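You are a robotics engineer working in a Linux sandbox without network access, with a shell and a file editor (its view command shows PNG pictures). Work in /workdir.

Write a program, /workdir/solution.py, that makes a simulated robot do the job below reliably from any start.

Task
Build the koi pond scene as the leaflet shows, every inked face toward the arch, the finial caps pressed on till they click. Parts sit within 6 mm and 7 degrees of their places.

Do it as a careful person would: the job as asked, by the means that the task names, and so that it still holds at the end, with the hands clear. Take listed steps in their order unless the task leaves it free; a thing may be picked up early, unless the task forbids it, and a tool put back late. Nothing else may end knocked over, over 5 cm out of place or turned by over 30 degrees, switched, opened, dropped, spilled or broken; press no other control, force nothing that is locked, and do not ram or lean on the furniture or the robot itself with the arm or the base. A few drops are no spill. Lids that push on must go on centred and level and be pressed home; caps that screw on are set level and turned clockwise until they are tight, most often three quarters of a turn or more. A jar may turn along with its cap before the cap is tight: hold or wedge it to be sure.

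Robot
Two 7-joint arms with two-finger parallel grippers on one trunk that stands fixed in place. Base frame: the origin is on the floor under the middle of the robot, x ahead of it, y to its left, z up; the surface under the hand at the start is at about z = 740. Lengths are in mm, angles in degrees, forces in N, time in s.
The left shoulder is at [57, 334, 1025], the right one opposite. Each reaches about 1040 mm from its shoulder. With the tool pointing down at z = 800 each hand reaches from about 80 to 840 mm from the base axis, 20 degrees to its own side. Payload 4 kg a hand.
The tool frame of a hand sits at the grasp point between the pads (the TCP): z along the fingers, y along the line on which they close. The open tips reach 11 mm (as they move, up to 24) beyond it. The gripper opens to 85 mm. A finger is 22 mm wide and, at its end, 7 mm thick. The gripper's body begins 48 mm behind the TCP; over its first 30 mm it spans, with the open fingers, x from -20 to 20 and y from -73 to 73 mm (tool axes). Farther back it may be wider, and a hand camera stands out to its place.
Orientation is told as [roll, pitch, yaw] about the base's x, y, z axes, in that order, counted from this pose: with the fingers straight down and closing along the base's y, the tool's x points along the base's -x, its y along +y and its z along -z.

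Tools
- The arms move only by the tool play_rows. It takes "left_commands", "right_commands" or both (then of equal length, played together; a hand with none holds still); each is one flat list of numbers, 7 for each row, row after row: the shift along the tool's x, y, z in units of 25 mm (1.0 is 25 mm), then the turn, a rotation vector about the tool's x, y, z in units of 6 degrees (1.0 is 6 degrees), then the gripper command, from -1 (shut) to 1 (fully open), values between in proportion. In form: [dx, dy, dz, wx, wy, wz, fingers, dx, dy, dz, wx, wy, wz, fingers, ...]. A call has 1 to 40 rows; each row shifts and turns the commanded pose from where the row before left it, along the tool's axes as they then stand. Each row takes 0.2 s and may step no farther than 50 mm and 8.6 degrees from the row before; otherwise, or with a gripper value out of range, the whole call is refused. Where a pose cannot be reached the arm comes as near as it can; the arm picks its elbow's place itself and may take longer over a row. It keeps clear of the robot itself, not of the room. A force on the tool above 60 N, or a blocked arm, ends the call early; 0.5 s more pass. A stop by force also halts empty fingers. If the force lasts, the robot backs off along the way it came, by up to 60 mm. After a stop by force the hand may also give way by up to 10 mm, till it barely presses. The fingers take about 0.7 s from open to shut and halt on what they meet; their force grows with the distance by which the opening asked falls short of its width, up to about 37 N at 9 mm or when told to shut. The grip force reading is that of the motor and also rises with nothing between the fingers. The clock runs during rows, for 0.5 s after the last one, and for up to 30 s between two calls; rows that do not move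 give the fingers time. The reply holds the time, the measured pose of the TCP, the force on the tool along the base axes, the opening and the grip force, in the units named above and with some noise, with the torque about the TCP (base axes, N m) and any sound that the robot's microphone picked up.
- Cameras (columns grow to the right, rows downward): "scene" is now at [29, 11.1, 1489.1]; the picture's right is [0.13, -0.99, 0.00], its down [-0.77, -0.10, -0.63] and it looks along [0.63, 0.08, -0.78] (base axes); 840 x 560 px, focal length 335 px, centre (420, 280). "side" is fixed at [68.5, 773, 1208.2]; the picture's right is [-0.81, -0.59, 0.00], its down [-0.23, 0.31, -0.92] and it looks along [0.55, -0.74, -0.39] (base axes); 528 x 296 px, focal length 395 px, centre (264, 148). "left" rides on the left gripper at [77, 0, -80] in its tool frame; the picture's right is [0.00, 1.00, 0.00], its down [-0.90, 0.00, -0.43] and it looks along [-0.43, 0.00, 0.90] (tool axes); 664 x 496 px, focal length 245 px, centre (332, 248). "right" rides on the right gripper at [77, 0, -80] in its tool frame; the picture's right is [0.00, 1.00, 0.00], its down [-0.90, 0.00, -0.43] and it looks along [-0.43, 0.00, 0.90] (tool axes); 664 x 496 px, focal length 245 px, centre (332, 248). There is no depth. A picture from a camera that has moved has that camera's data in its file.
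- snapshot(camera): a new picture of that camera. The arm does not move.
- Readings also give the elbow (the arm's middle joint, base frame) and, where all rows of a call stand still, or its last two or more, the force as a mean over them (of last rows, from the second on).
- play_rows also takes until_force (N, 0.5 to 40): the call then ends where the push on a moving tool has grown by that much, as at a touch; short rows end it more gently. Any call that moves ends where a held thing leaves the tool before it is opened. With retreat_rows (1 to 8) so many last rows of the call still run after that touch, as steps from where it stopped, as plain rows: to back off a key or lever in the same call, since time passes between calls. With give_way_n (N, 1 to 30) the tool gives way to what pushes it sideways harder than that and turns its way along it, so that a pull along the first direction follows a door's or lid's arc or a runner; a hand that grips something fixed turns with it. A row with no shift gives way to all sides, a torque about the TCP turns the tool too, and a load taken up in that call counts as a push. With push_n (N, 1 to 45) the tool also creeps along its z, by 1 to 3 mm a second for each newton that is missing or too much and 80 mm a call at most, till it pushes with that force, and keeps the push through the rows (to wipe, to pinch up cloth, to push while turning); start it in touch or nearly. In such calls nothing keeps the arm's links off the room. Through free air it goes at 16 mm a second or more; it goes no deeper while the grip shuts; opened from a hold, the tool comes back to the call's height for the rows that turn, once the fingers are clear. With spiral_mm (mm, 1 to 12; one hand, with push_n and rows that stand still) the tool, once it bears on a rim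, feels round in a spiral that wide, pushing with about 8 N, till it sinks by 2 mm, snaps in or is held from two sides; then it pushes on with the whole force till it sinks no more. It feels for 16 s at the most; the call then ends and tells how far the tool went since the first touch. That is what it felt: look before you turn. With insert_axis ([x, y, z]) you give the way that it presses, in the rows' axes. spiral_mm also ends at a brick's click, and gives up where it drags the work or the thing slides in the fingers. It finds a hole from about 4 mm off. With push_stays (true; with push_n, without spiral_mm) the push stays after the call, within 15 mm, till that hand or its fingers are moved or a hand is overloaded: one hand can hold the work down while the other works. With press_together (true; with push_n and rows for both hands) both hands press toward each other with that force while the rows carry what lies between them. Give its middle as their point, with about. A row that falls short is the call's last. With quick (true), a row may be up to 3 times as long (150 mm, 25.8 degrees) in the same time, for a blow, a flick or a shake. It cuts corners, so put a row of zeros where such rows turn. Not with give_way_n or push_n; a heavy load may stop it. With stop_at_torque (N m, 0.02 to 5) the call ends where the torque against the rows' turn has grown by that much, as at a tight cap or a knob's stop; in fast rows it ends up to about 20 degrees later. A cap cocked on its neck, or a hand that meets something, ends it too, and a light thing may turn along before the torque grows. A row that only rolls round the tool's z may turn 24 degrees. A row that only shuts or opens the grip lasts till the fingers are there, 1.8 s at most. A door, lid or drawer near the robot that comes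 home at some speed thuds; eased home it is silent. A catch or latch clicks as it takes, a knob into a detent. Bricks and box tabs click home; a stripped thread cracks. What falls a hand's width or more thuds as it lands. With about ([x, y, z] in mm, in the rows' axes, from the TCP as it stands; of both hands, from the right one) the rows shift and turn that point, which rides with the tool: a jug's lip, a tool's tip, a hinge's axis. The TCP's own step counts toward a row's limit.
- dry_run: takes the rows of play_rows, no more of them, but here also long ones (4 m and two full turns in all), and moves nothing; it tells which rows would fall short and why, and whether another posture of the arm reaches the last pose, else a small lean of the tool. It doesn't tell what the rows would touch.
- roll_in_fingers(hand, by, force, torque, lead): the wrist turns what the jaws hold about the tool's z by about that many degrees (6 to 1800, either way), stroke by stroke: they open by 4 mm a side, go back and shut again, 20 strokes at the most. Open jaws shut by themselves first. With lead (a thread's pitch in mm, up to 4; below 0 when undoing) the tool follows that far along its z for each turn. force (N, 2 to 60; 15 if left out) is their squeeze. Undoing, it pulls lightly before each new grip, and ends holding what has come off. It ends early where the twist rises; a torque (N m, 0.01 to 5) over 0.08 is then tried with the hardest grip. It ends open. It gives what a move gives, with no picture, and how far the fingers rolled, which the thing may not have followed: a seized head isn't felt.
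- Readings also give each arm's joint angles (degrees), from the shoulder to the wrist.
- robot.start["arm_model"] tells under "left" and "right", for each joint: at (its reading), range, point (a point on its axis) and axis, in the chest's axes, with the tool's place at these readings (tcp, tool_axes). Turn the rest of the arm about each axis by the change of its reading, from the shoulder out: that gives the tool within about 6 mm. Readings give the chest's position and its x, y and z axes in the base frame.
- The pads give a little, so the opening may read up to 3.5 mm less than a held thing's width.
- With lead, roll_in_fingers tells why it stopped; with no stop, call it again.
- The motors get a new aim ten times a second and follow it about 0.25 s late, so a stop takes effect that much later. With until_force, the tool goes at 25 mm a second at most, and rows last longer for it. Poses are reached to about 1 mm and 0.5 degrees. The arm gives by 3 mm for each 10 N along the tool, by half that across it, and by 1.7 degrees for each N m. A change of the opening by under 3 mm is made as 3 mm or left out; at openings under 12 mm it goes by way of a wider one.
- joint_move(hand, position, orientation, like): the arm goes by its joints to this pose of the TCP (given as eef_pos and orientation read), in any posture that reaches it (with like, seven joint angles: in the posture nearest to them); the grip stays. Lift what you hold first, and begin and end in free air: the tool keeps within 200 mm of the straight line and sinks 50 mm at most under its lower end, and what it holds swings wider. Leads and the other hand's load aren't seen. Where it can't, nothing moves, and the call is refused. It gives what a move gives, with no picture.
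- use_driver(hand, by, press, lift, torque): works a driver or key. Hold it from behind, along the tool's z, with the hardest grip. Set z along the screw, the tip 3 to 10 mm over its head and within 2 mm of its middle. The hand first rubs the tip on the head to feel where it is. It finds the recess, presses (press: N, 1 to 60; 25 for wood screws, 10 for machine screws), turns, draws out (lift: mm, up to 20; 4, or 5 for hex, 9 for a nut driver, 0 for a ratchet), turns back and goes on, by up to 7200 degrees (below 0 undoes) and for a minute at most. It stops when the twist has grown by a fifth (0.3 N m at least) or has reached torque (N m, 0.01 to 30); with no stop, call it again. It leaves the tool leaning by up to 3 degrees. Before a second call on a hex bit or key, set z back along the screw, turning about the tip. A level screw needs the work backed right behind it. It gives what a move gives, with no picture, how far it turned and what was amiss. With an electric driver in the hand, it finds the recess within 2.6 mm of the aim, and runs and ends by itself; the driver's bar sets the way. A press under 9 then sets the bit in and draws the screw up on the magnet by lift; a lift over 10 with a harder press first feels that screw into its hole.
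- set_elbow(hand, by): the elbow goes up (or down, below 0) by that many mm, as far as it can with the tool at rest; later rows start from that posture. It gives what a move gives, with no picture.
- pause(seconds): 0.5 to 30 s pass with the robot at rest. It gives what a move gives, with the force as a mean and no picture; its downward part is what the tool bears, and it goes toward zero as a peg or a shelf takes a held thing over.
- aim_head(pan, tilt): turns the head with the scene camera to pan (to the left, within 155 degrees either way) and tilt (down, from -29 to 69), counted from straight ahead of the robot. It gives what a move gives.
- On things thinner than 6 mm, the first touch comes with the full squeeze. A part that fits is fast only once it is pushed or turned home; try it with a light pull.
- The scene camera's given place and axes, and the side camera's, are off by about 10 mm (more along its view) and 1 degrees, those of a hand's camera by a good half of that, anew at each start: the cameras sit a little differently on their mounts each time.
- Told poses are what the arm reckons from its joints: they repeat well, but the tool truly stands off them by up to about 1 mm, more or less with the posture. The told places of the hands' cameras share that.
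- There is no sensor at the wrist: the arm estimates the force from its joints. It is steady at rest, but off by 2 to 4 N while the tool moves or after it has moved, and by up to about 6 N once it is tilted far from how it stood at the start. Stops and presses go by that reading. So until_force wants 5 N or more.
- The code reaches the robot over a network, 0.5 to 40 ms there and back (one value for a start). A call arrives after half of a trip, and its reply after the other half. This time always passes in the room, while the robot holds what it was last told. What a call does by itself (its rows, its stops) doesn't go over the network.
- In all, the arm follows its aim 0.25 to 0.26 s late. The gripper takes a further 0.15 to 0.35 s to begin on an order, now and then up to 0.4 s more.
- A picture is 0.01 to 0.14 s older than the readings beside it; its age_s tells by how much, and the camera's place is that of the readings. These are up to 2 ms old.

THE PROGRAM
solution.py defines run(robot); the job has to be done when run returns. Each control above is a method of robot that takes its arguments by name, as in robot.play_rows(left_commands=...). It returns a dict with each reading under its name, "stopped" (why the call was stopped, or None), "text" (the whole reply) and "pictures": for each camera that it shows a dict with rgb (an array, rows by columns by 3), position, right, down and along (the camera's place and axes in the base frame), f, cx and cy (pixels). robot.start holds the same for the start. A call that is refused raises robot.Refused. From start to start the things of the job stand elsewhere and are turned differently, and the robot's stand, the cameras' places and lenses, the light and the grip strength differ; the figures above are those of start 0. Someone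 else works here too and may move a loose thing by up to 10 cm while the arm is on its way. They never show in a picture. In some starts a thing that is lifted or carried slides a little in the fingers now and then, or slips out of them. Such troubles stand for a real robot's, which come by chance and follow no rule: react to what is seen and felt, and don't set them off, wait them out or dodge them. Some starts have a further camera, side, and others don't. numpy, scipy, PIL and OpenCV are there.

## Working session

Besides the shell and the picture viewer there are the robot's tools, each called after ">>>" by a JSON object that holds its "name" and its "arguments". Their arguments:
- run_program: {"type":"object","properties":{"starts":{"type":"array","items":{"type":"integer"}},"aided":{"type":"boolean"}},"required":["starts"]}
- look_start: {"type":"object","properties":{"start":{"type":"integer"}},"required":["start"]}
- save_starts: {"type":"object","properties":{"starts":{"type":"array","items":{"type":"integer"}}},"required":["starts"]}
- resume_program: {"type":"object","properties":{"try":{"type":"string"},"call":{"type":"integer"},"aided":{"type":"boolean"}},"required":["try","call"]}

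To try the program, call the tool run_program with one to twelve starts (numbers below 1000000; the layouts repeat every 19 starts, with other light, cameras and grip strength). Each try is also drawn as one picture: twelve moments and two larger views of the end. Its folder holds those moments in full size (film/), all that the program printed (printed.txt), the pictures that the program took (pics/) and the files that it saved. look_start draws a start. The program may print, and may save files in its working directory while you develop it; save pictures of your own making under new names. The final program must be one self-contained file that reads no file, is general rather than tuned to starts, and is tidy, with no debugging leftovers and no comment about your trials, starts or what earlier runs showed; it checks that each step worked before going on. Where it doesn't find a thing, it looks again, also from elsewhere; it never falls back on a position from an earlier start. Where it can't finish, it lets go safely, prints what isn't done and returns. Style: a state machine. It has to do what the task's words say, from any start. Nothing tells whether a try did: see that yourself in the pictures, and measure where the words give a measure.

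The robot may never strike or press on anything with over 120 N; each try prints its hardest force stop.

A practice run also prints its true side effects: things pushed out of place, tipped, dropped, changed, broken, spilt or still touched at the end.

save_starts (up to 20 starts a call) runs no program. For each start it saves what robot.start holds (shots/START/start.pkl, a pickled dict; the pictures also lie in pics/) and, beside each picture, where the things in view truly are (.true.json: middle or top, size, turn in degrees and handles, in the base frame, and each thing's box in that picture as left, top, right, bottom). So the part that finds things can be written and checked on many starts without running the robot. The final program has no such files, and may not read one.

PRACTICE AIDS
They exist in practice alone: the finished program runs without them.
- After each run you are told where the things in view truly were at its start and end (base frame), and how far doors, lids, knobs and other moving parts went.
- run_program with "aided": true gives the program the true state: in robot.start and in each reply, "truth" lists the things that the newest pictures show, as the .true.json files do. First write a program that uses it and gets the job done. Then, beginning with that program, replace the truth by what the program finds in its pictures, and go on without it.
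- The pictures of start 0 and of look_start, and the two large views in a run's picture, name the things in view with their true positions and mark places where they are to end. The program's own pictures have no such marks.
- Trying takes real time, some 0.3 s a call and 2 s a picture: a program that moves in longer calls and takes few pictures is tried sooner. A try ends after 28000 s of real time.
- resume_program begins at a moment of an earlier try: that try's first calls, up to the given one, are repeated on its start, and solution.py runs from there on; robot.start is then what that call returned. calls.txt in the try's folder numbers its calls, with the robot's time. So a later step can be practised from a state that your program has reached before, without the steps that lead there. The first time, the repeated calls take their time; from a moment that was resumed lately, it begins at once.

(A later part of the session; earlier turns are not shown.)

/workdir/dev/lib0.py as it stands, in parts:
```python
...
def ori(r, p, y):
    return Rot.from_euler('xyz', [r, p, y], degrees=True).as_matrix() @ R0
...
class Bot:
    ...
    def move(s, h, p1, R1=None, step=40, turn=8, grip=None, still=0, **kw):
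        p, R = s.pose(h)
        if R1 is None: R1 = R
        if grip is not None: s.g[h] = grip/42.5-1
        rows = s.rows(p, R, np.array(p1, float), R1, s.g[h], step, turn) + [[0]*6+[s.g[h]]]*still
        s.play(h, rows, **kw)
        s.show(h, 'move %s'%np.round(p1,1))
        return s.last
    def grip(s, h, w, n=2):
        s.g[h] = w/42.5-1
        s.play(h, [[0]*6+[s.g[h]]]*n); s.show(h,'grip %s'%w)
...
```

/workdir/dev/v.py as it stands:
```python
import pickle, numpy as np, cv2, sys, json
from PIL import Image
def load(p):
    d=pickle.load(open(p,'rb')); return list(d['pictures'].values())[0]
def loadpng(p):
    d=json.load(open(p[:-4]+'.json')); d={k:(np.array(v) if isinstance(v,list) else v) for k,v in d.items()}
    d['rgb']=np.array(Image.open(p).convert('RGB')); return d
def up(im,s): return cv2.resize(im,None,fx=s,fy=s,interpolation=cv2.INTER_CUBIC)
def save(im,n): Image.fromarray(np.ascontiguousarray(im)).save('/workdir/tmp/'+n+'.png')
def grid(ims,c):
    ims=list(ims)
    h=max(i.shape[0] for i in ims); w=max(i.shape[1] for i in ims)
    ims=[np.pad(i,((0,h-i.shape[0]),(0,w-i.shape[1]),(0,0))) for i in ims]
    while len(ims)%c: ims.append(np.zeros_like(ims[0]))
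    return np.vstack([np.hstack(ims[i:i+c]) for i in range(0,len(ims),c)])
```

View /workdir/tmp/a.png

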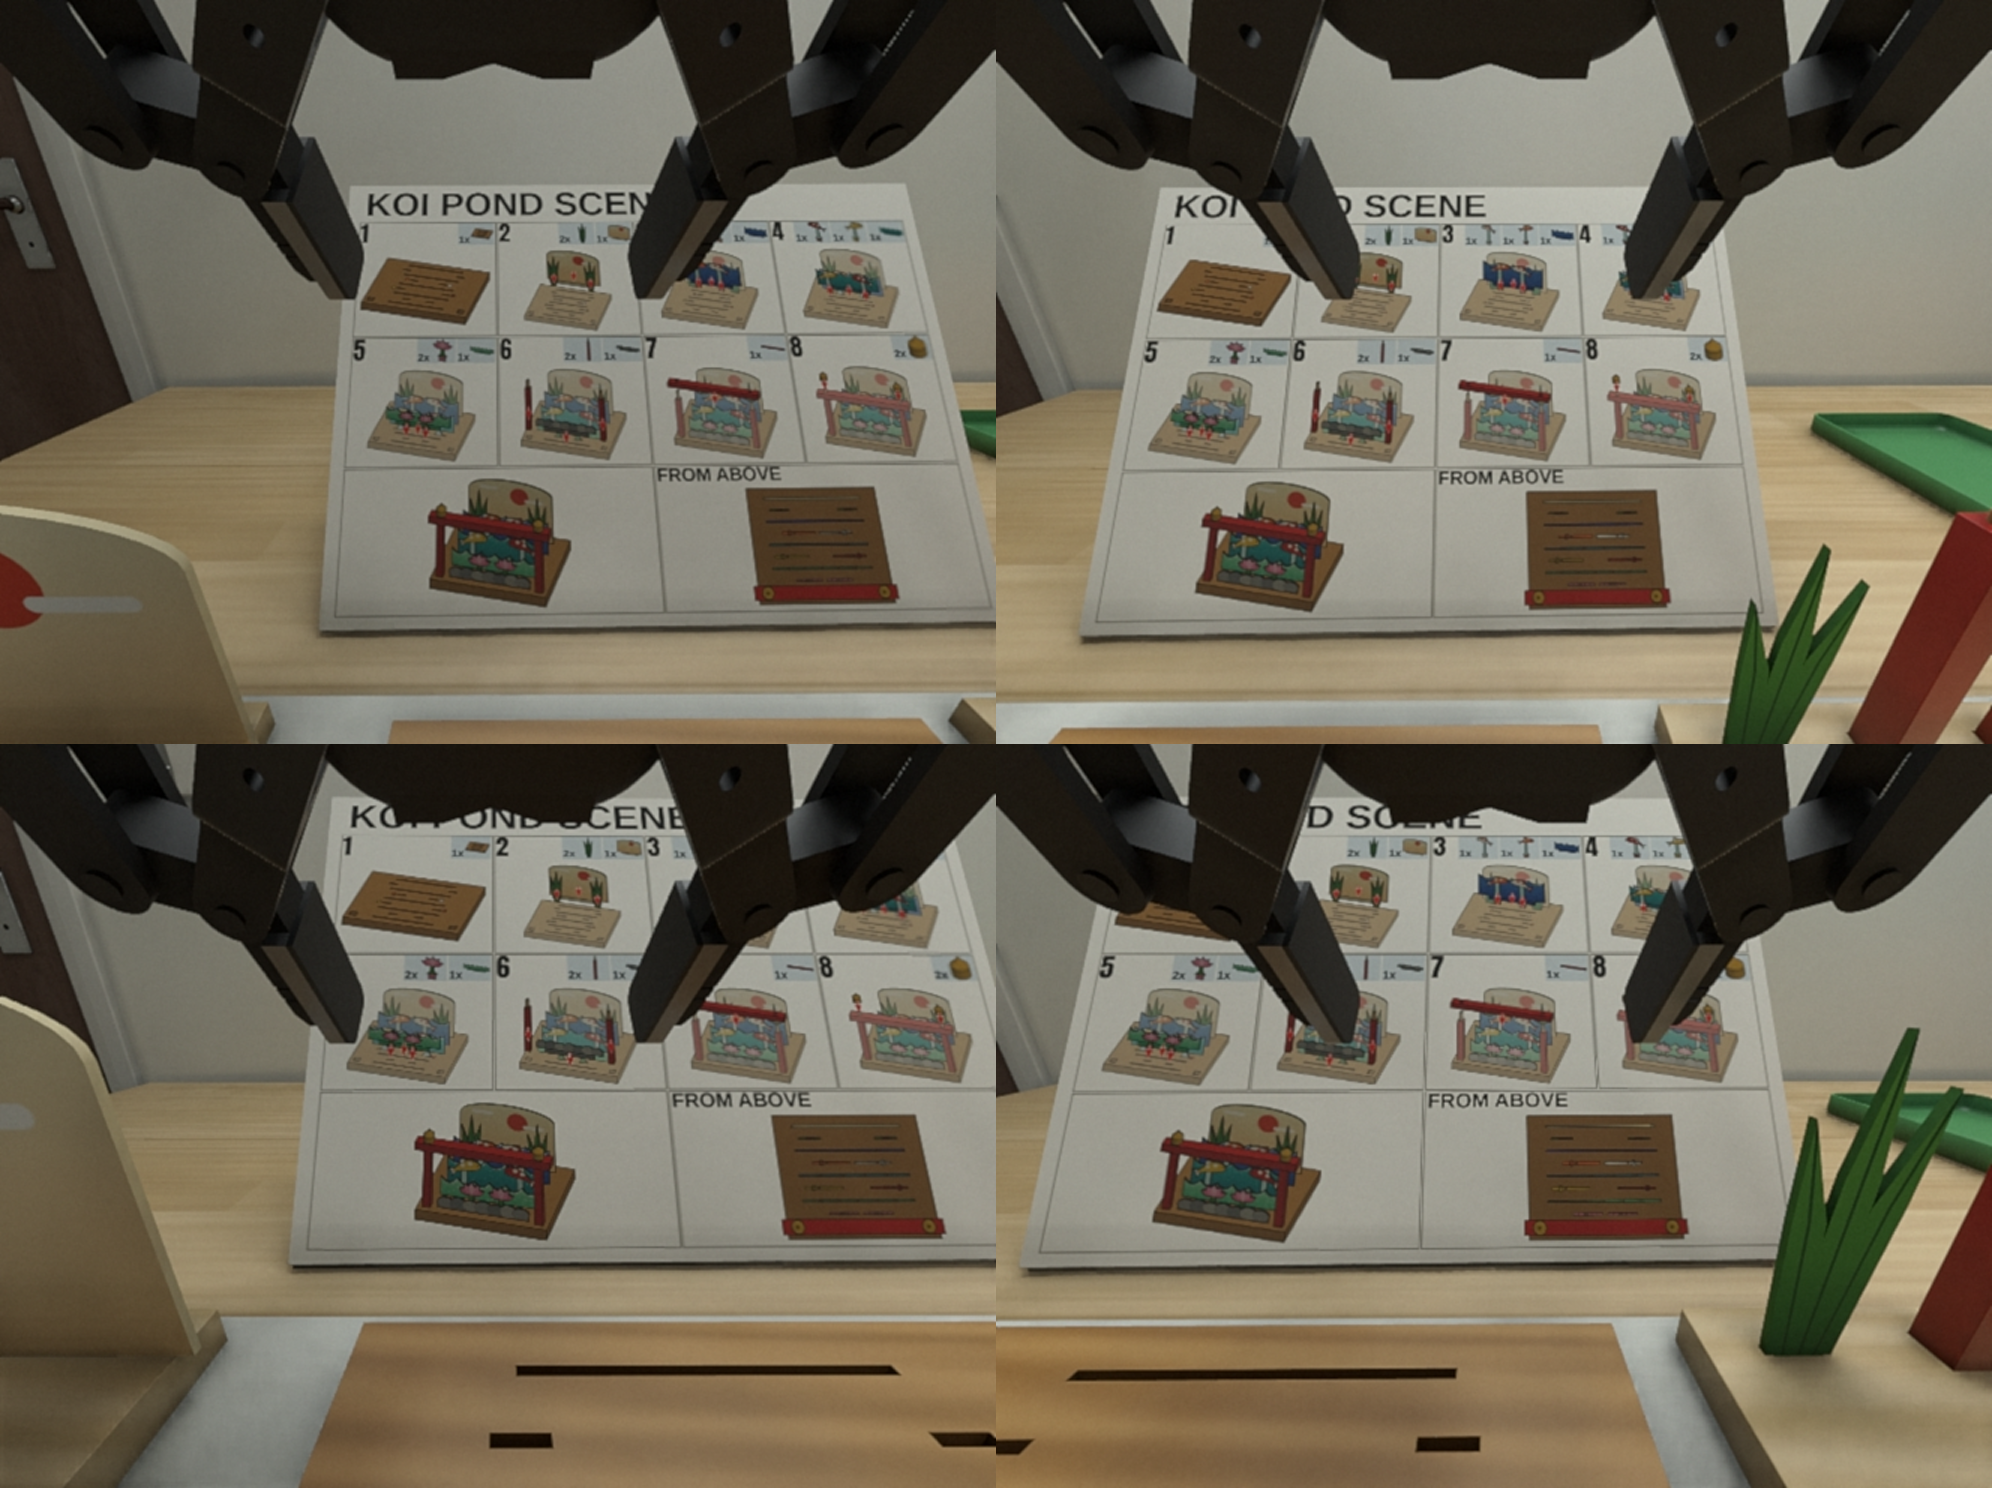

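View /workdir/tmp/b.png

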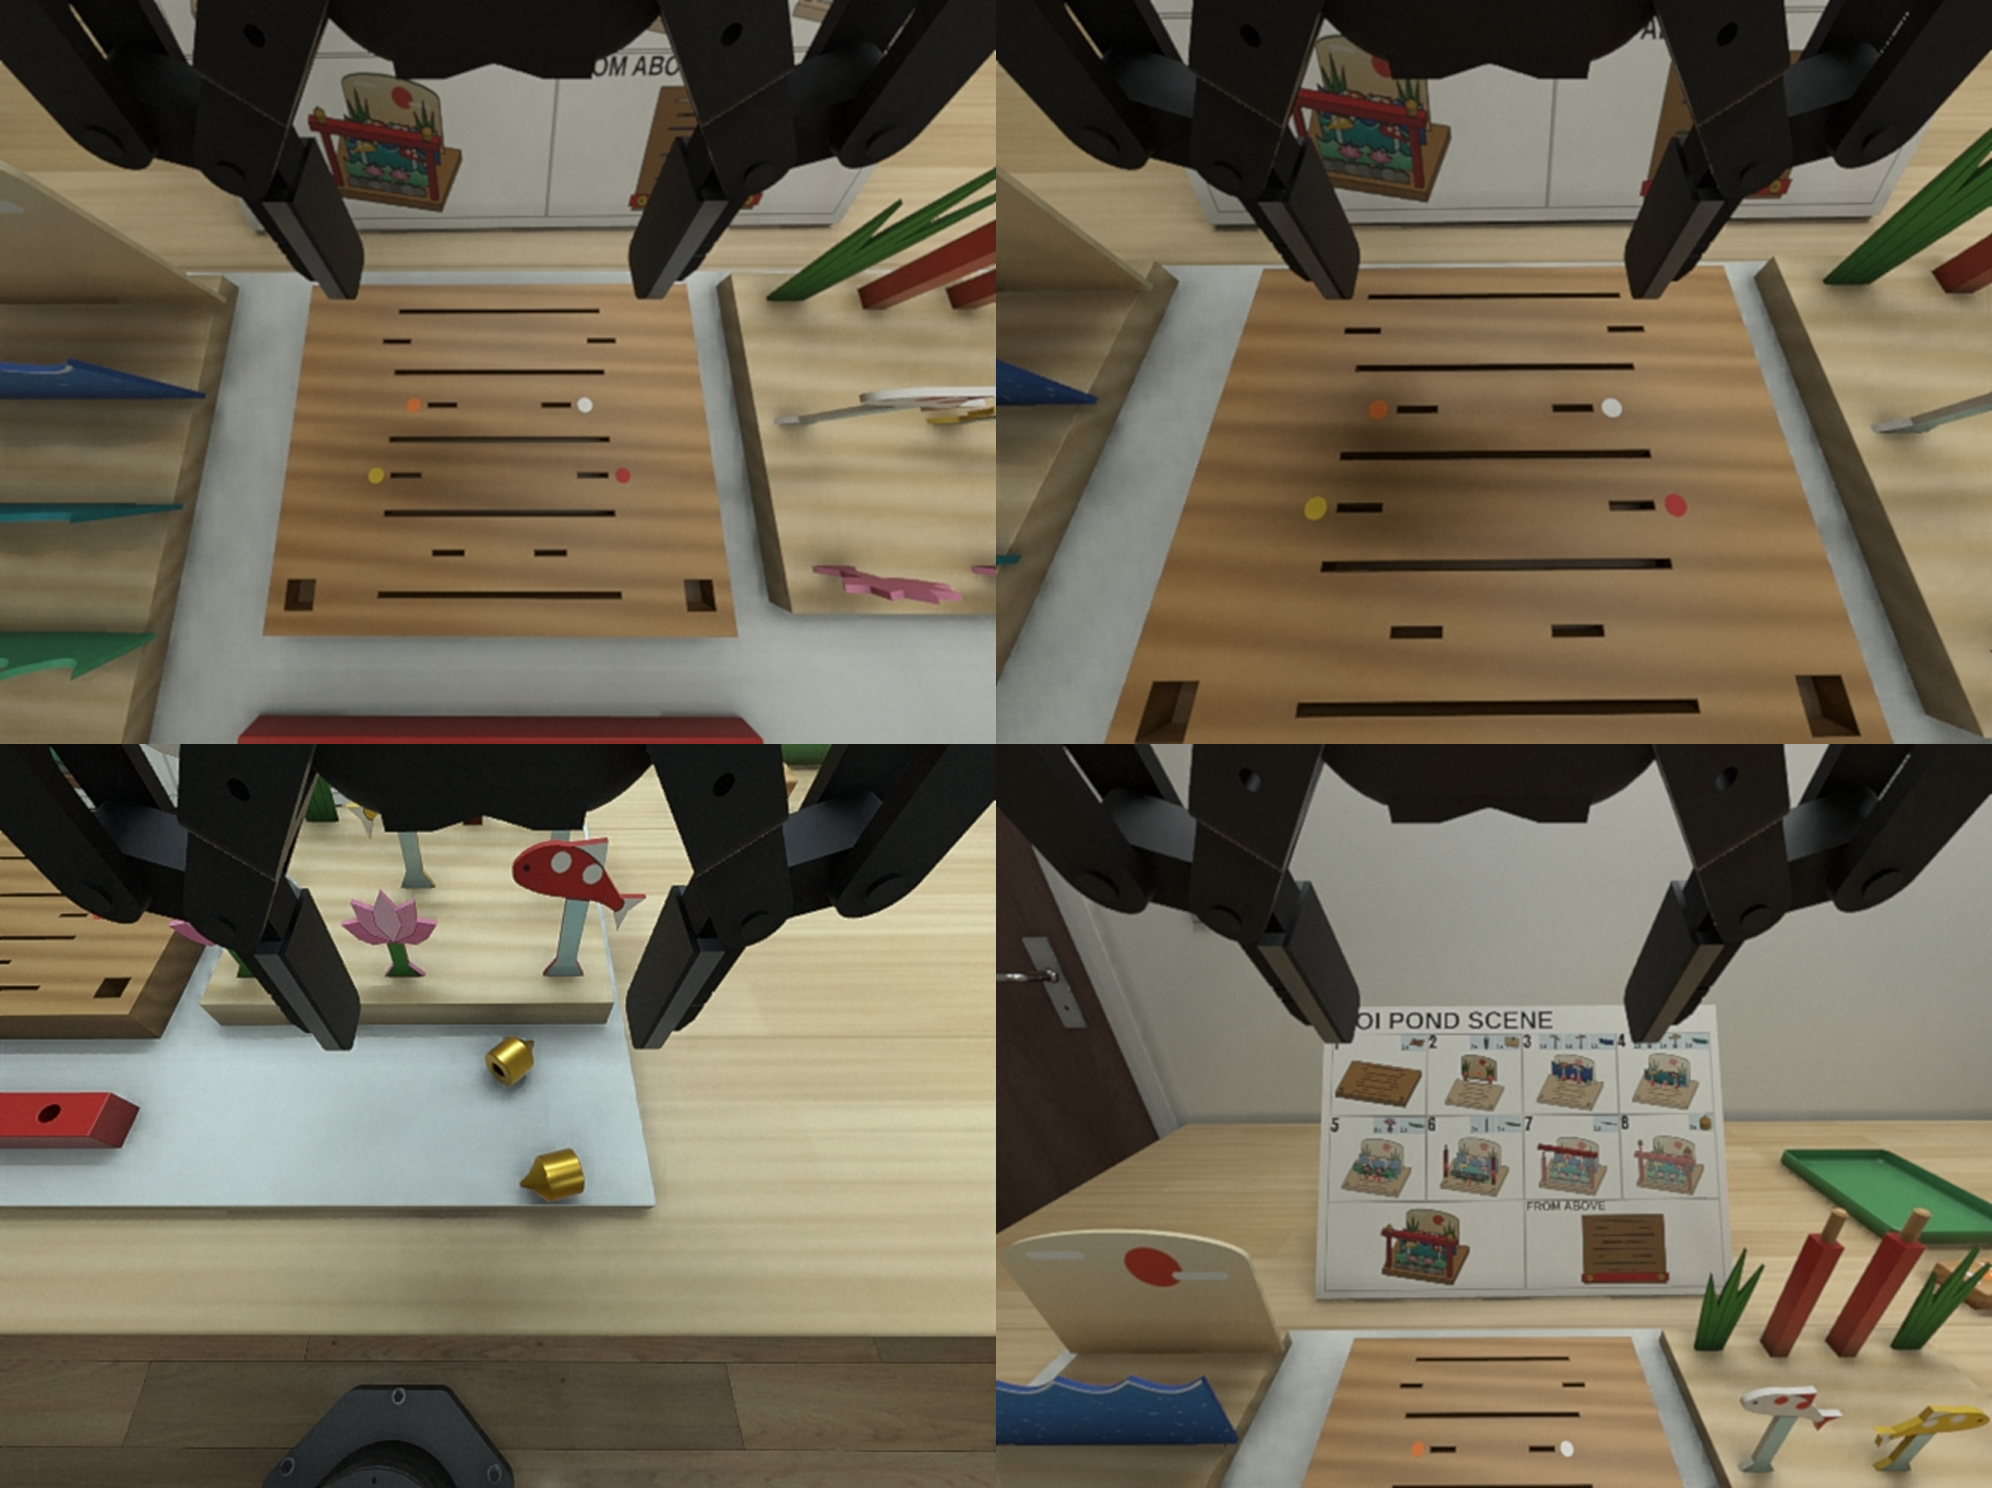

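```bash
cd /workdir; cat > dev/e2.py <<'EOF'
def run(robot):
    b = Bot(robot)
    k=[0]
    def look(h,p,o,name=None):
        b.move(h,p,ori(*o),still=2)
        r=b.r.snapshot(camera=h)
        r['state']={a:c for a,c in b.last.items() if a not in('pictures','truth','text')}
        pickle.dump(r,open('%s_%s_%02d.pkl'%(name or 'base',h,k[0]),'wb')); k[0]+=1
    b.move('right', [450,-300,1050], ori(0,0,0))
    for p,o in [([620,100,950],(0,0,0)),([640,100,850],(0,15,0)),([600,60,830],(0,10,0)),([600,140,830],(0,0,0)),([660,100,830],(0,-10,0)),
                ([610,100,930],(0,0,-45)),([610,80,900],(0,0,-90)),([610,60,850],(0,0,-90)),([610,130,900],(-25,0,-90)),([610,100,950],(0,0,0)),([600,100,930],(0,0,45)),([600,120,900],(0,0,90)),([600,100,950],(0,0,0))]:
        look('left',p,o)
    for p,o in [([560,355,980],(0,0,0)),([640,355,930],(0,-35,0)),([560,355,880],(0,-35,0)),([480,355,850],(0,-35,0)),([420,355,830],(0,-25,0))]:
        look('left',p,o,'prack')
    b.move('left', [450,400,1050], ori(0,0,0))
    for p,o in [([560,-150,980],(0,0,0)),([640,-150,930],(0,-35,0)),([570,-100,890],(0,-35,0)),([570,-200,890],(0,-35,0)),([500,-200,850],(0,-35,0)),([500,-100,850],(0,-35,0)),([500,-100,950],(0,0,0))]:
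        look('right',p,o,'crack')
    for p,o in [([480,100,900],(0,0,0)),([490,20,810],(0,10,0))]:
        look('right',p,o,'beam')
    for p,o in [([460,-200,830],(0,10,0)),([440,-200,790],(0,10,0)),([440,-220,800],(0,0,90)),([440,-200,830],(0,0,45))]:
        look('right',p,o,'cap')
    b.move('right',[450,-250,1000],ori(0,0,90),still=2)
    for w in (85,40,20,0):
        b.grip('right',w,4)
        look('right',[450,-250,1000],(0,0,90),'grip')
    b.move('right',[450,-50,1000],ori(0,0,90),still=2)
    look('left',[400,150,1000],(0,-80,-80),'gview')
    b.move('right',[450,-50,1000],ori(0,0,0),still=2)
    look('left',[400,150,1000],(0,-80,-80),'gview')
EOF
cat dev/lib0.py dev/e2.py > solution.py
```

```text
(no output)
```

>>> {"name": "run_program", "arguments": {"starts": [0]}}

```text
start 0: the program ran to its end; ended at 82 s after 83 calls; force stops 0; side effects: none; picture: runs/003_start0/film.png
truly, at the start (base frame, mm): sky panel middle [700.0, 355.0, 822.0], turned -90.0 degrees; reed cutout middle [700.0, -75.0, 813.0], turned -90.0 degrees; reed cutout middle [700.0, -235.0, 813.0], turned -90.0 degrees; wave panel middle [640.0, 355.0, 794.0], turned -90.0 degrees; koi cutout middle [625.0, -235.0, 801.0], turned -90.0 degrees; koi cutout middle [625.0, -65.0, 801.0], turned -90.0 degrees; wave panel middle [580.0, 355.0, 786.0], turned -90.0 degrees; koi cutout middle [625.0, -150.0, 792.0], turned -90.0 degrees; koi cutout middle [550.0, -235.0, 792.0], turned -90.0 degrees; wave panel middle [520.0, 355.0, 778.0], turned -90.0 degrees; lily cutout middle [550.0, -70.0, 782.0], turned -90.0 degrees; lily cutout middle [550.0, -150.0, 782.0], turned -90.0 degrees; pebble panel middle [460.0, 355.0, 771.0], turned -90.0 degrees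; arch post middle [700.0, -128.0, 829.0], turned -90.0 degrees; arch post middle [700.0, -182.0, 829.0], turned -90.0 degrees; arch beam middle [468.0, 100.0, 757.0], turned -90.0 degrees
truly, at the end (base frame, mm): sky panel middle [700.0, 355.0, 822.0], turned -90.0 degrees; reed cutout middle [700.0, -75.0, 813.0], turned -90.0 degrees; reed cutout middle [700.0, -235.0, 813.0], turned -90.0 degrees; wave panel middle [640.0, 355.0, 794.0], turned -90.0 degrees; koi cutout middle [625.0, -235.0, 801.0], turned -90.0 degrees; koi cutout middle [625.0, -65.0, 801.0], turned -90.0 degrees; wave panel middle [580.0, 355.0, 786.0], turned -90.0 degrees; koi cutout middle [625.0, -150.0, 792.0], turned -90.0 degrees; koi cutout middle [550.0, -235.0, 792.0], turned -90.0 degrees; wave panel middle [520.0, 355.0, 778.0], turned -90.0 degrees; lily cutout middle [550.0, -70.0, 782.0], turned -90.0 degrees; lily cutout middle [550.0, -150.0, 782.0], turned -90.0 degrees; pebble panel middle [460.0, 355.0, 771.0], turned -90.0 degrees; arch post middle [700.0, -128.0, 829.0], turned -90.0 degrees; arch post middle [700.0, -182.0, 829.0], turned -90.0 degrees; arch beam middle [468.0, 100.0, 757.0], turned -90.0 degrees
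2, -0.22, 0.13] op 85.1 0.0 [-24.4, 80.1, -99.9, 110.9, 77.2, 95.5, 136.7] [] dt 1.9
move [ 450 -250 1000] right t 63.0 [447.2, -237.8, 964.4] [-0.2, 0.1, 80.4] F [-0.5, -0.2, -1.0] T [-0.05, -0.05, 0.06] op 85.1 0.0 [-24.5, 77.1, -121.6, 101.0, 69.4, 117.4, 175.3] [] dt 1.9
grip 85 right t 64.3 [447.1, -237.6, 964.2] [-0.3, 0.2, 80.4] F [-0.5, -0.3, -0.8] T [-0.05, -0.03, 0.0] op 85.1 0.0 [-24.4, 77.0, -121.5, 101.0, 69.4, 117.4, 175.2] [] dt 1.0
move [ 450 -250 1000] right t 65.0 [446.2, -237.9, 965.2] [-0.3, 0.2, 80.4] F [-0.4, -0.2, -0.4] T [-0.13, 0.05, -0.15] op 85.1 0.0 [-24.5, 76.9, -121.6, 101.1, 69.2, 117.4, 175.1] [] dt 1.4
grip 40 right t 66.9 [446.2, -237.9, 965.2] [-0.3, 0.2, 80.4] F [-0.4, -0.3, -0.3] T [-0.13, 0.04, -0.15] op 40.3 0.0 [-24.5, 76.9, -121.6, 101.0, 69.2, 117.4, 175.1] [] dt 2.0
move [ 450 -250 1000] right t 67.7 [445.2, -238.3, 966.1] [-0.3, 0.2, 80.9] F [-0.3, -1.0, -0.1] T [-0.03, -0.05, -0.05] op 40.3 0.0 [-24.5, 76.8, -121.7, 101.1, 69.0, 117.5, 175.4] [] dt 0.8
grip 20 right t 69.4 [445.2, -238.3, 966.1] [-0.3, 0.2, 80.9] F [-0.2, -0.8, -0.1] T [-0.06, -0.03, -0.04] op 20.5 0.0 [-24.5, 76.8, -121.7, 101.1, 69.0, 117.5, 175.4] [] dt 1.5
move [ 450 -250 1000] right t 70.1 [445.2, -238.3, 966.2] [-0.3, 0.2, 80.9] F [-0.3, -0.8, -0.1] T [-0.05, -0.05, -0.06] op 20.5 0.0 [-24.5, 76.8, -121.7, 101.1, 69.0, 117.5, 175.4] [] dt 1.0
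grip 0 right t 71.8 [445.1, -238.3, 966.5] [-0.3, 0.2, 80.9] F [-0.5, -0.6, -0.3] T [-0.01, 0.0, 0.09] op 0.0 30.2 [-24.5, 76.7, -121.7, 101.1, 68.9, 117.5, 175.4] [] dt 1.7
move [ 450 -250 1000] right t 72.6 [444.0, -238.4, 967.6] [-0.3, 0.2, 80.9] F [0.1, -0.1, -0.4] T [-0.07, 0.14, -0.05] op 0.0 29.9 [-24.5, 76.6, -121.8, 101.2, 68.7, 117.5, 175.3] [] dt 0.9
move [ 450  -50 1000] right t 74.1 [446.3, -87.3, 993.6] [-0.4, 0.0, 87.9] F [-0.9, -0.1, -0.3] T [-0.15, -0.2, 0.0] op 0.0 29.6 [-2.6, 73.1, -117.8, 86.9, 73.0, 117.5, 175.3] [] dt 1.4
move [ 400  150 1000] left t 77.8 [403.3, 164.0, 1003.4] [-12.5, -75.5, -63.7] F [-1.5, -2.6, -0.2] T [0.08, -0.1, 0.41] op 85.1 0.0 [-37.0, 126.1, -157.6, 133.0, 80.6, 85.6, 175.2] [] dt 4.2
move [ 450  -50 1000] right t 81.0 [450.4, -50.1, 999.8] [-0.2, 0.0, 0.3] F [0.2, 0.1, 1.1] T [-0.22, -0.05, -0.02] op 0.0 29.9 [-2.6, 53.5, -88.4, 80.5, 53.7, 94.5, 101.6] [] dt 3.3
move [ 400  150 1000] left t 81.7 [402.3, 163.0, 1004.3] [-12.5, -75.4, -63.7] F [-0.5, -2.2, -0.3] T [0.07, -0.14, 0.13] op 85.1 0.1 [-36.9, 125.8, -157.5, 133.2, 80.7, 85.5, 174.7] [] dt 0.7
```

```bash
cd /workdir; cut -c1-230 runs/003_start0/printed.txt | sed 's/F \[.*op/op/'; python3 -c "
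import sys,glob; sys.path.insert(0,'dev')
from v import *
f=sorted(glob.glob('runs/003_start0/*.pkl'),key=lambda s:s[-6:])
print(f)
I=[load(x)['rgb'][::-1,::-1] for x in f]
save(grid(I[:12],3),'a'); save(grid(I[13:25],3),'b'); save(grid(I[25:],3),'c')
"
```

```text
move [ 450 -300 1050] right t 1.4 [449.4, -299.9, 1050.8] [0.1, -0.2, 0.1] op 85.1 0.0 [-32.4, 17.4, -48.8, 91.3, 13.3, 77.1, 162.1] [] dt 1.1
move [620 100 950] left t 3.7 [619.6, 99.4, 949.7] [-0.1, -0.1, 0.2] op 85.1 0.0 [3.6, 52.8, -49.4, 55.7, 37.4, 84.8, 137.2] [] dt 1.8
move [640 100 850] left t 5.2 [640.1, 100.1, 850.8] [0.2, 15.0, -0.2] op 85.1 0.0 [10.5, 71.9, -45.9, 28.9, 35.6, 100.3, 148.8] [] dt 1.2
move [600  60 830] left t 6.6 [599.9, 59.9, 829.9] [0.0, 10.3, -0.2] op 85.1 0.0 [8.6, 66.3, -48.3, 50.6, 37.2, 84.9, 136.5] [] dt 1.1
move [600 140 830] left t 8.1 [599.5, 139.6, 829.5] [-0.2, -0.4, 0.2] op 85.1 0.1 [-3.5, 56.4, -47.5, 75.3, 42.3, 65.8, 132.0] [] dt 1.2
move [660 100 830] left t 9.5 [660.7, 100.5, 829.8] [0.1, -9.8, 0.0] op 85.1 0.0 [2.9, 58.1, -43.9, 69.1, 47.9, 61.2, 128.9] [] dt 1.5
move [610 100 930] left t 11.6 [609.6, 100.0, 930.0] [-0.1, 0.0, -44.9] op 85.1 0.0 [-0.6, 57.0, -61.6, 60.3, 47.6, 85.6, 175.4] [] dt 1.8
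move [610  80 900] left t 13.1 [609.6, 94.5, 922.3] [0.1, -0.3, -57.0] op 85.1 0.1 [0.1, 81.6, -114.3, 61.0, 94.6, 115.0, 175.1] [] dt 1.2
move [610  60 850] left t 13.8 [609.7, 94.9, 922.1] [0.3, -0.1, -56.9] op 85.1 0.1 [0.1, 81.6, -114.1, 61.0, 94.6, 115.0, 175.1] [] dt 0.6
move [610 130 900] left t 14.6 [609.7, 94.9, 922.2] [0.3, -0.1, -56.9] op 85.1 0.0 [0.1, 81.6, -114.1, 61.0, 94.6, 115.0, 175.1] [] dt 0.5
move [610 100 950] left t 17.1 [609.9, 100.1, 950.0] [0.1, 0.2, 0.0] op 85.1 0.1 [-2.4, 67.5, -89.3, 57.6, 70.3, 101.5, 123.0] [] dt 2.1
move [600 100 930] left t 19.2 [600.4, 100.2, 929.9] [0.0, 0.1, 44.7] op 85.1 0.2 [-4.1, 66.3, -84.6, 62.6, 66.5, 96.2, 76.6] [] dt 1.6
move [600 120 900] left t 21.4 [600.3, 120.1, 899.8] [0.1, 0.2, 90.3] op 85.1 0.1 [-7.4, 65.6, -79.1, 67.6, 63.2, 89.7, 31.8] [] dt 1.7
move [600 100 950] left t 24.7 [599.5, 99.4, 950.6] [0.2, -0.1, -0.1] op 85.1 0.0 [-3.3, 66.9, -89.6, 60.6, 69.6, 100.9, 121.0] [] dt 2.5
move [560 355 980] left t 27.1 [558.8, 355.8, 978.7] [-0.1, -0.1, 0.0] op 85.1 0.0 [-39.0, 63.1, -97.3, 79.2, 64.4, 101.1, 135.5] [] dt 2.1
move [640 355 930] left t 29.0 [641.0, 354.9, 930.4] [0.2, -35.0, -0.3] op 85.1 0.2 [-48.5, 67.7, -94.9, 107.7, 98.8, 71.2, 114.6] [] dt 2.1
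move [560 355 880] left t 30.6 [559.2, 354.5, 880.2] [-0.4, -35.0, 0.6] op 85.1 0.0 [-53.1, 69.6, -93.4, 125.6, 106.2, 72.0, 99.5] [] dt 1.7
move [480 355 850] left t 32.1 [480.5, 354.7, 849.6] [0.2, -34.8, -0.2] op 85.1 0.1 [-55.1, 70.5, -92.5, 140.8, 111.5, 75.9, 86.9] [] dt 1.2
move [420 355 830] left t 33.4 [420.0, 355.0, 830.3] [0.2, -25.2, -0.1] op 85.1 0.1 [-55.9, 68.4, -93.7, 143.1, 99.9, 74.8, 87.4] [] dt 1.0
move [ 450  400 1050] left t 35.3 [450.2, 400.0, 1049.2] [-0.7, 0.1, -0.1] op 85.1 0.2 [-57.2, 52.0, -105.2, 89.9, 50.5, 101.6, 137.8] [] dt 1.5
move [ 560 -150  980] right t 37.2 [560.2, -150.0, 979.8] [-0.1, 0.1, 0.0] op 85.1 0.1 [-2.1, 39.5, -42.2, 72.0, 25.9, 78.0, 141.4] [] dt 1.5
move [ 640 -150  930] right t 39.2 [640.1, -149.2, 930.1] [0.4, -34.9, 0.0] op 85.1 0.1 [11.7, 30.6, -17.5, 101.7, 57.1, 26.6, 108.3] [] dt 1.7
move [ 570 -100  890] right t 40.7 [570.4, -100.3, 890.2] [0.0, -35.3, -0.2] op 85.1 0.1 [29.6, 30.2, -7.0, 111.8, 72.4, 24.0, 80.5] [] dt 1.4
move [ 570 -200  890] right t 42.3 [569.4, -199.9, 889.6] [-0.1, -34.9, 0.0] op 85.1 0.0 [21.1, 25.6, -0.3, 120.4, 85.3, 12.2, 77.1] [] dt 1.4
move [ 500 -200  850] right t 44.0 [500.7, -199.7, 850.6] [-0.1, -34.9, 0.0] op 85.1 0.1 [8.0, 29.3, -23.9, 133.1, 116.3, 29.2, 42.4] [] dt 1.6
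move [ 500 -100  850] right t 45.6 [498.7, -100.3, 849.5] [0.1, -35.0, 0.0] op 85.1 0.1 [23.0, 33.3, -24.5, 123.6, 96.8, 35.2, 50.7] [] dt 1.6
move [ 500 -100  950] right t 48.1 [501.0, -99.8, 950.2] [0.3, 0.0, 0.2] op 85.1 0.1 [-3.0, 41.2, -55.2, 83.0, 34.1, 73.4, 125.2] [] dt 2.3
move [480 100 900] right t 50.2 [480.0, 100.1, 899.3] [-0.2, 0.0, -0.3] op 85.1 0.1 [26.2, 54.7, -47.3, 61.8, 37.9, 77.9, 111.9] [] dt 1.7
move [490  20 810] right t 52.0 [490.6, 19.3, 810.5] [0.0, 10.0, 0.3] op 85.1 0.0 [14.7, 61.5, -48.1, 69.1, 35.7, 72.6, 120.1] [] dt 1.9
move [ 460 -200  830] right t 54.1 [459.4, -200.0, 830.0] [0.1, 9.8, -0.2] op 85.1 0.1 [-15.2, 49.4, -52.8, 98.0, 37.1, 62.8, 129.4] [] dt 2.5
move [ 440 -200  790] right t 55.4 [439.7, -199.6, 789.8] [0.0, 10.0, -0.1] op 85.1 0.1 [-14.0, 51.6, -50.0, 103.3, 40.4, 56.1, 125.7] [] dt 1.0
move [ 440 -220  800] right t 59.1 [440.2, -219.0, 799.1] [0.6, 0.6, 85.2] op 85.1 0.2 [-22.5, 96.9, -112.0, 112.7, 87.3, 113.5, 175.6] [] dt 3.1
move [ 440 -200  830] right t 61.2 [440.3, -200.0, 831.0] [0.0, -0.1, 44.7] op 85.1 0.0 [-24.4, 80.1, -99.9, 110.9, 77.2, 95.5, 136.7] [] dt 1.9
move [ 450 -250 1000] right t 63.0 [447.2, -237.8, 964.4] [-0.2, 0.1, 80.4] op 85.1 0.0 [-24.5, 77.1, -121.6, 101.0, 69.4, 117.4, 175.3] [] dt 1.9
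grip 85 right t 64.3 [447.1, -237.6, 964.2] [-0.3, 0.2, 80.4] op 85.1 0.0 [-24.4, 77.0, -121.5, 101.0, 69.4, 117.4, 175.2] [] dt 1.0
move [ 450 -250 1000] right t 65.0 [446.2, -237.9, 965.2] [-0.3, 0.2, 80.4] op 85.1 0.0 [-24.5, 76.9, -121.6, 101.1, 69.2, 117.4, 175.1] [] dt 1.4
grip 40 right t 66.9 [446.2, -237.9, 965.2] [-0.3, 0.2, 80.4] op 40.3 0.0 [-24.5, 76.9, -121.6, 101.0, 69.2, 117.4, 175.1] [] dt 2.0
move [ 450 -250 1000] right t 67.7 [445.2, -238.3, 966.1] [-0.3, 0.2, 80.9] op 40.3 0.0 [-24.5, 76.8, -121.7, 101.1, 69.0, 117.5, 175.4] [] dt 0.8
grip 20 right t 69.4 [445.2, -238.3, 966.1] [-0.3, 0.2, 80.9] op 20.5 0.0 [-24.5, 76.8, -121.7, 101.1, 69.0, 117.5, 175.4] [] dt 1.5
move [ 450 -250 1000] right t 70.1 [445.2, -238.3, 966.2] [-0.3, 0.2, 80.9] op 20.5 0.0 [-24.5, 76.8, -121.7, 101.1, 69.0, 117.5, 175.4] [] dt 1.0
grip 0 right t 71.8 [445.1, -238.3, 966.5] [-0.3, 0.2, 80.9] op 0.0 30.2 [-24.5, 76.7, -121.7, 101.1, 68.9, 117.5, 175.4] [] dt 1.7
move [ 450 -250 1000] right t 72.6 [444.0, -238.4, 967.6] [-0.3, 0.2, 80.9] op 0.0 29.9 [-24.5, 76.6, -121.8, 101.2, 68.7, 117.5, 175.3] [] dt 0.9
move [ 450  -50 1000] right t 74.1 [446.3, -87.3, 993.6] [-0.4, 0.0, 87.9] op 0.0 29.6 [-2.6, 73.1, -117.8, 86.9, 73.0, 117.5, 175.3] [] dt 1.4
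move [ 400  150 1000] left t 77.8 [403.3, 164.0, 1003.4] [-12.5, -75.5, -63.7] op 85.1 0.0 [-37.0, 126.1, -157.6, 133.0, 80.6, 85.6, 175.2] [] dt 4.2
move [ 450  -50 1000] right t 81.0 [450.4, -50.1, 999.8] [-0.2, 0.0, 0.3] op 0.0 29.9 [-2.6, 53.5, -88.4, 80.5, 53.7, 94.5, 101.6] [] dt 3.3
move [ 400  150 1000] left t 81.7 [402.3, 163.0, 1004.3] [-12.5, -75.4, -63.7] op 85.1 0.1 [-36.9, 125.8, -157.5, 133.2, 80.7, 85.5, 174.7] [] dt 0.7
['runs/003_start0/base_left_00.pkl', 'runs/003_start0/base_left_01.pkl', 'runs/003_start0/base_left_02.pkl', 'runs/003_start0/base_left_03.pkl', 'runs/003_start0/base_left_04.pkl', 'runs/003_start0/base_left_05.pkl', 'runs/003_start0/base_left_06.pkl', 'runs/003_start0/base_left_07.pkl', 'runs/003_start0/base_left_08.pkl', 'runs/003_start0/base_left_09.pkl', 'runs/003_start0/base_left_10.pkl', 'runs/003_start0/base_left_11.pkl', 'runs/003_start0/base_left_12.pkl', 'runs/003_start0/prack_left_13.pkl', 'runs/003_start0/prack_left_14.pkl', 'runs/003_start0/prack_left_15.pkl', 'runs/003_start0/prack_left_16.pkl', 'runs/003_start0/prack_left_17.pkl', 'runs/003_start0/crack_right_18.pkl', 'runs/003_start0/crack_right_19.pkl', 'runs/003_start0/crack_right_20.pkl', 'runs/003_start0/crack_right_21.pkl', 'runs/003_start0/crack_right_22.pkl', 'runs/003_start0/crack_right_23.pkl', 'runs/003_start0/crack_right_24.pkl', 'runs/003_start0/beam_right_25.pkl', 'runs/003_start0/beam_right_26.pkl', 'runs/003_start0/cap_right_27.pkl', 'runs/003_start0/cap_right_28.pkl', 'runs/003_start0/cap_right_29.pkl', 'runs/003_start0/cap_right_30.pkl', 'runs/003_start0/grip_right_31.pkl', 'runs/003_start0/grip_right_32.pkl', 'runs/003_start0/grip_right_33.pkl', 'runs/003_start0/grip_right_34.pkl', 'runs/003_start0/gview_left_35.pkl', 'runs/003_start0/gview_left_36.pkl']
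```

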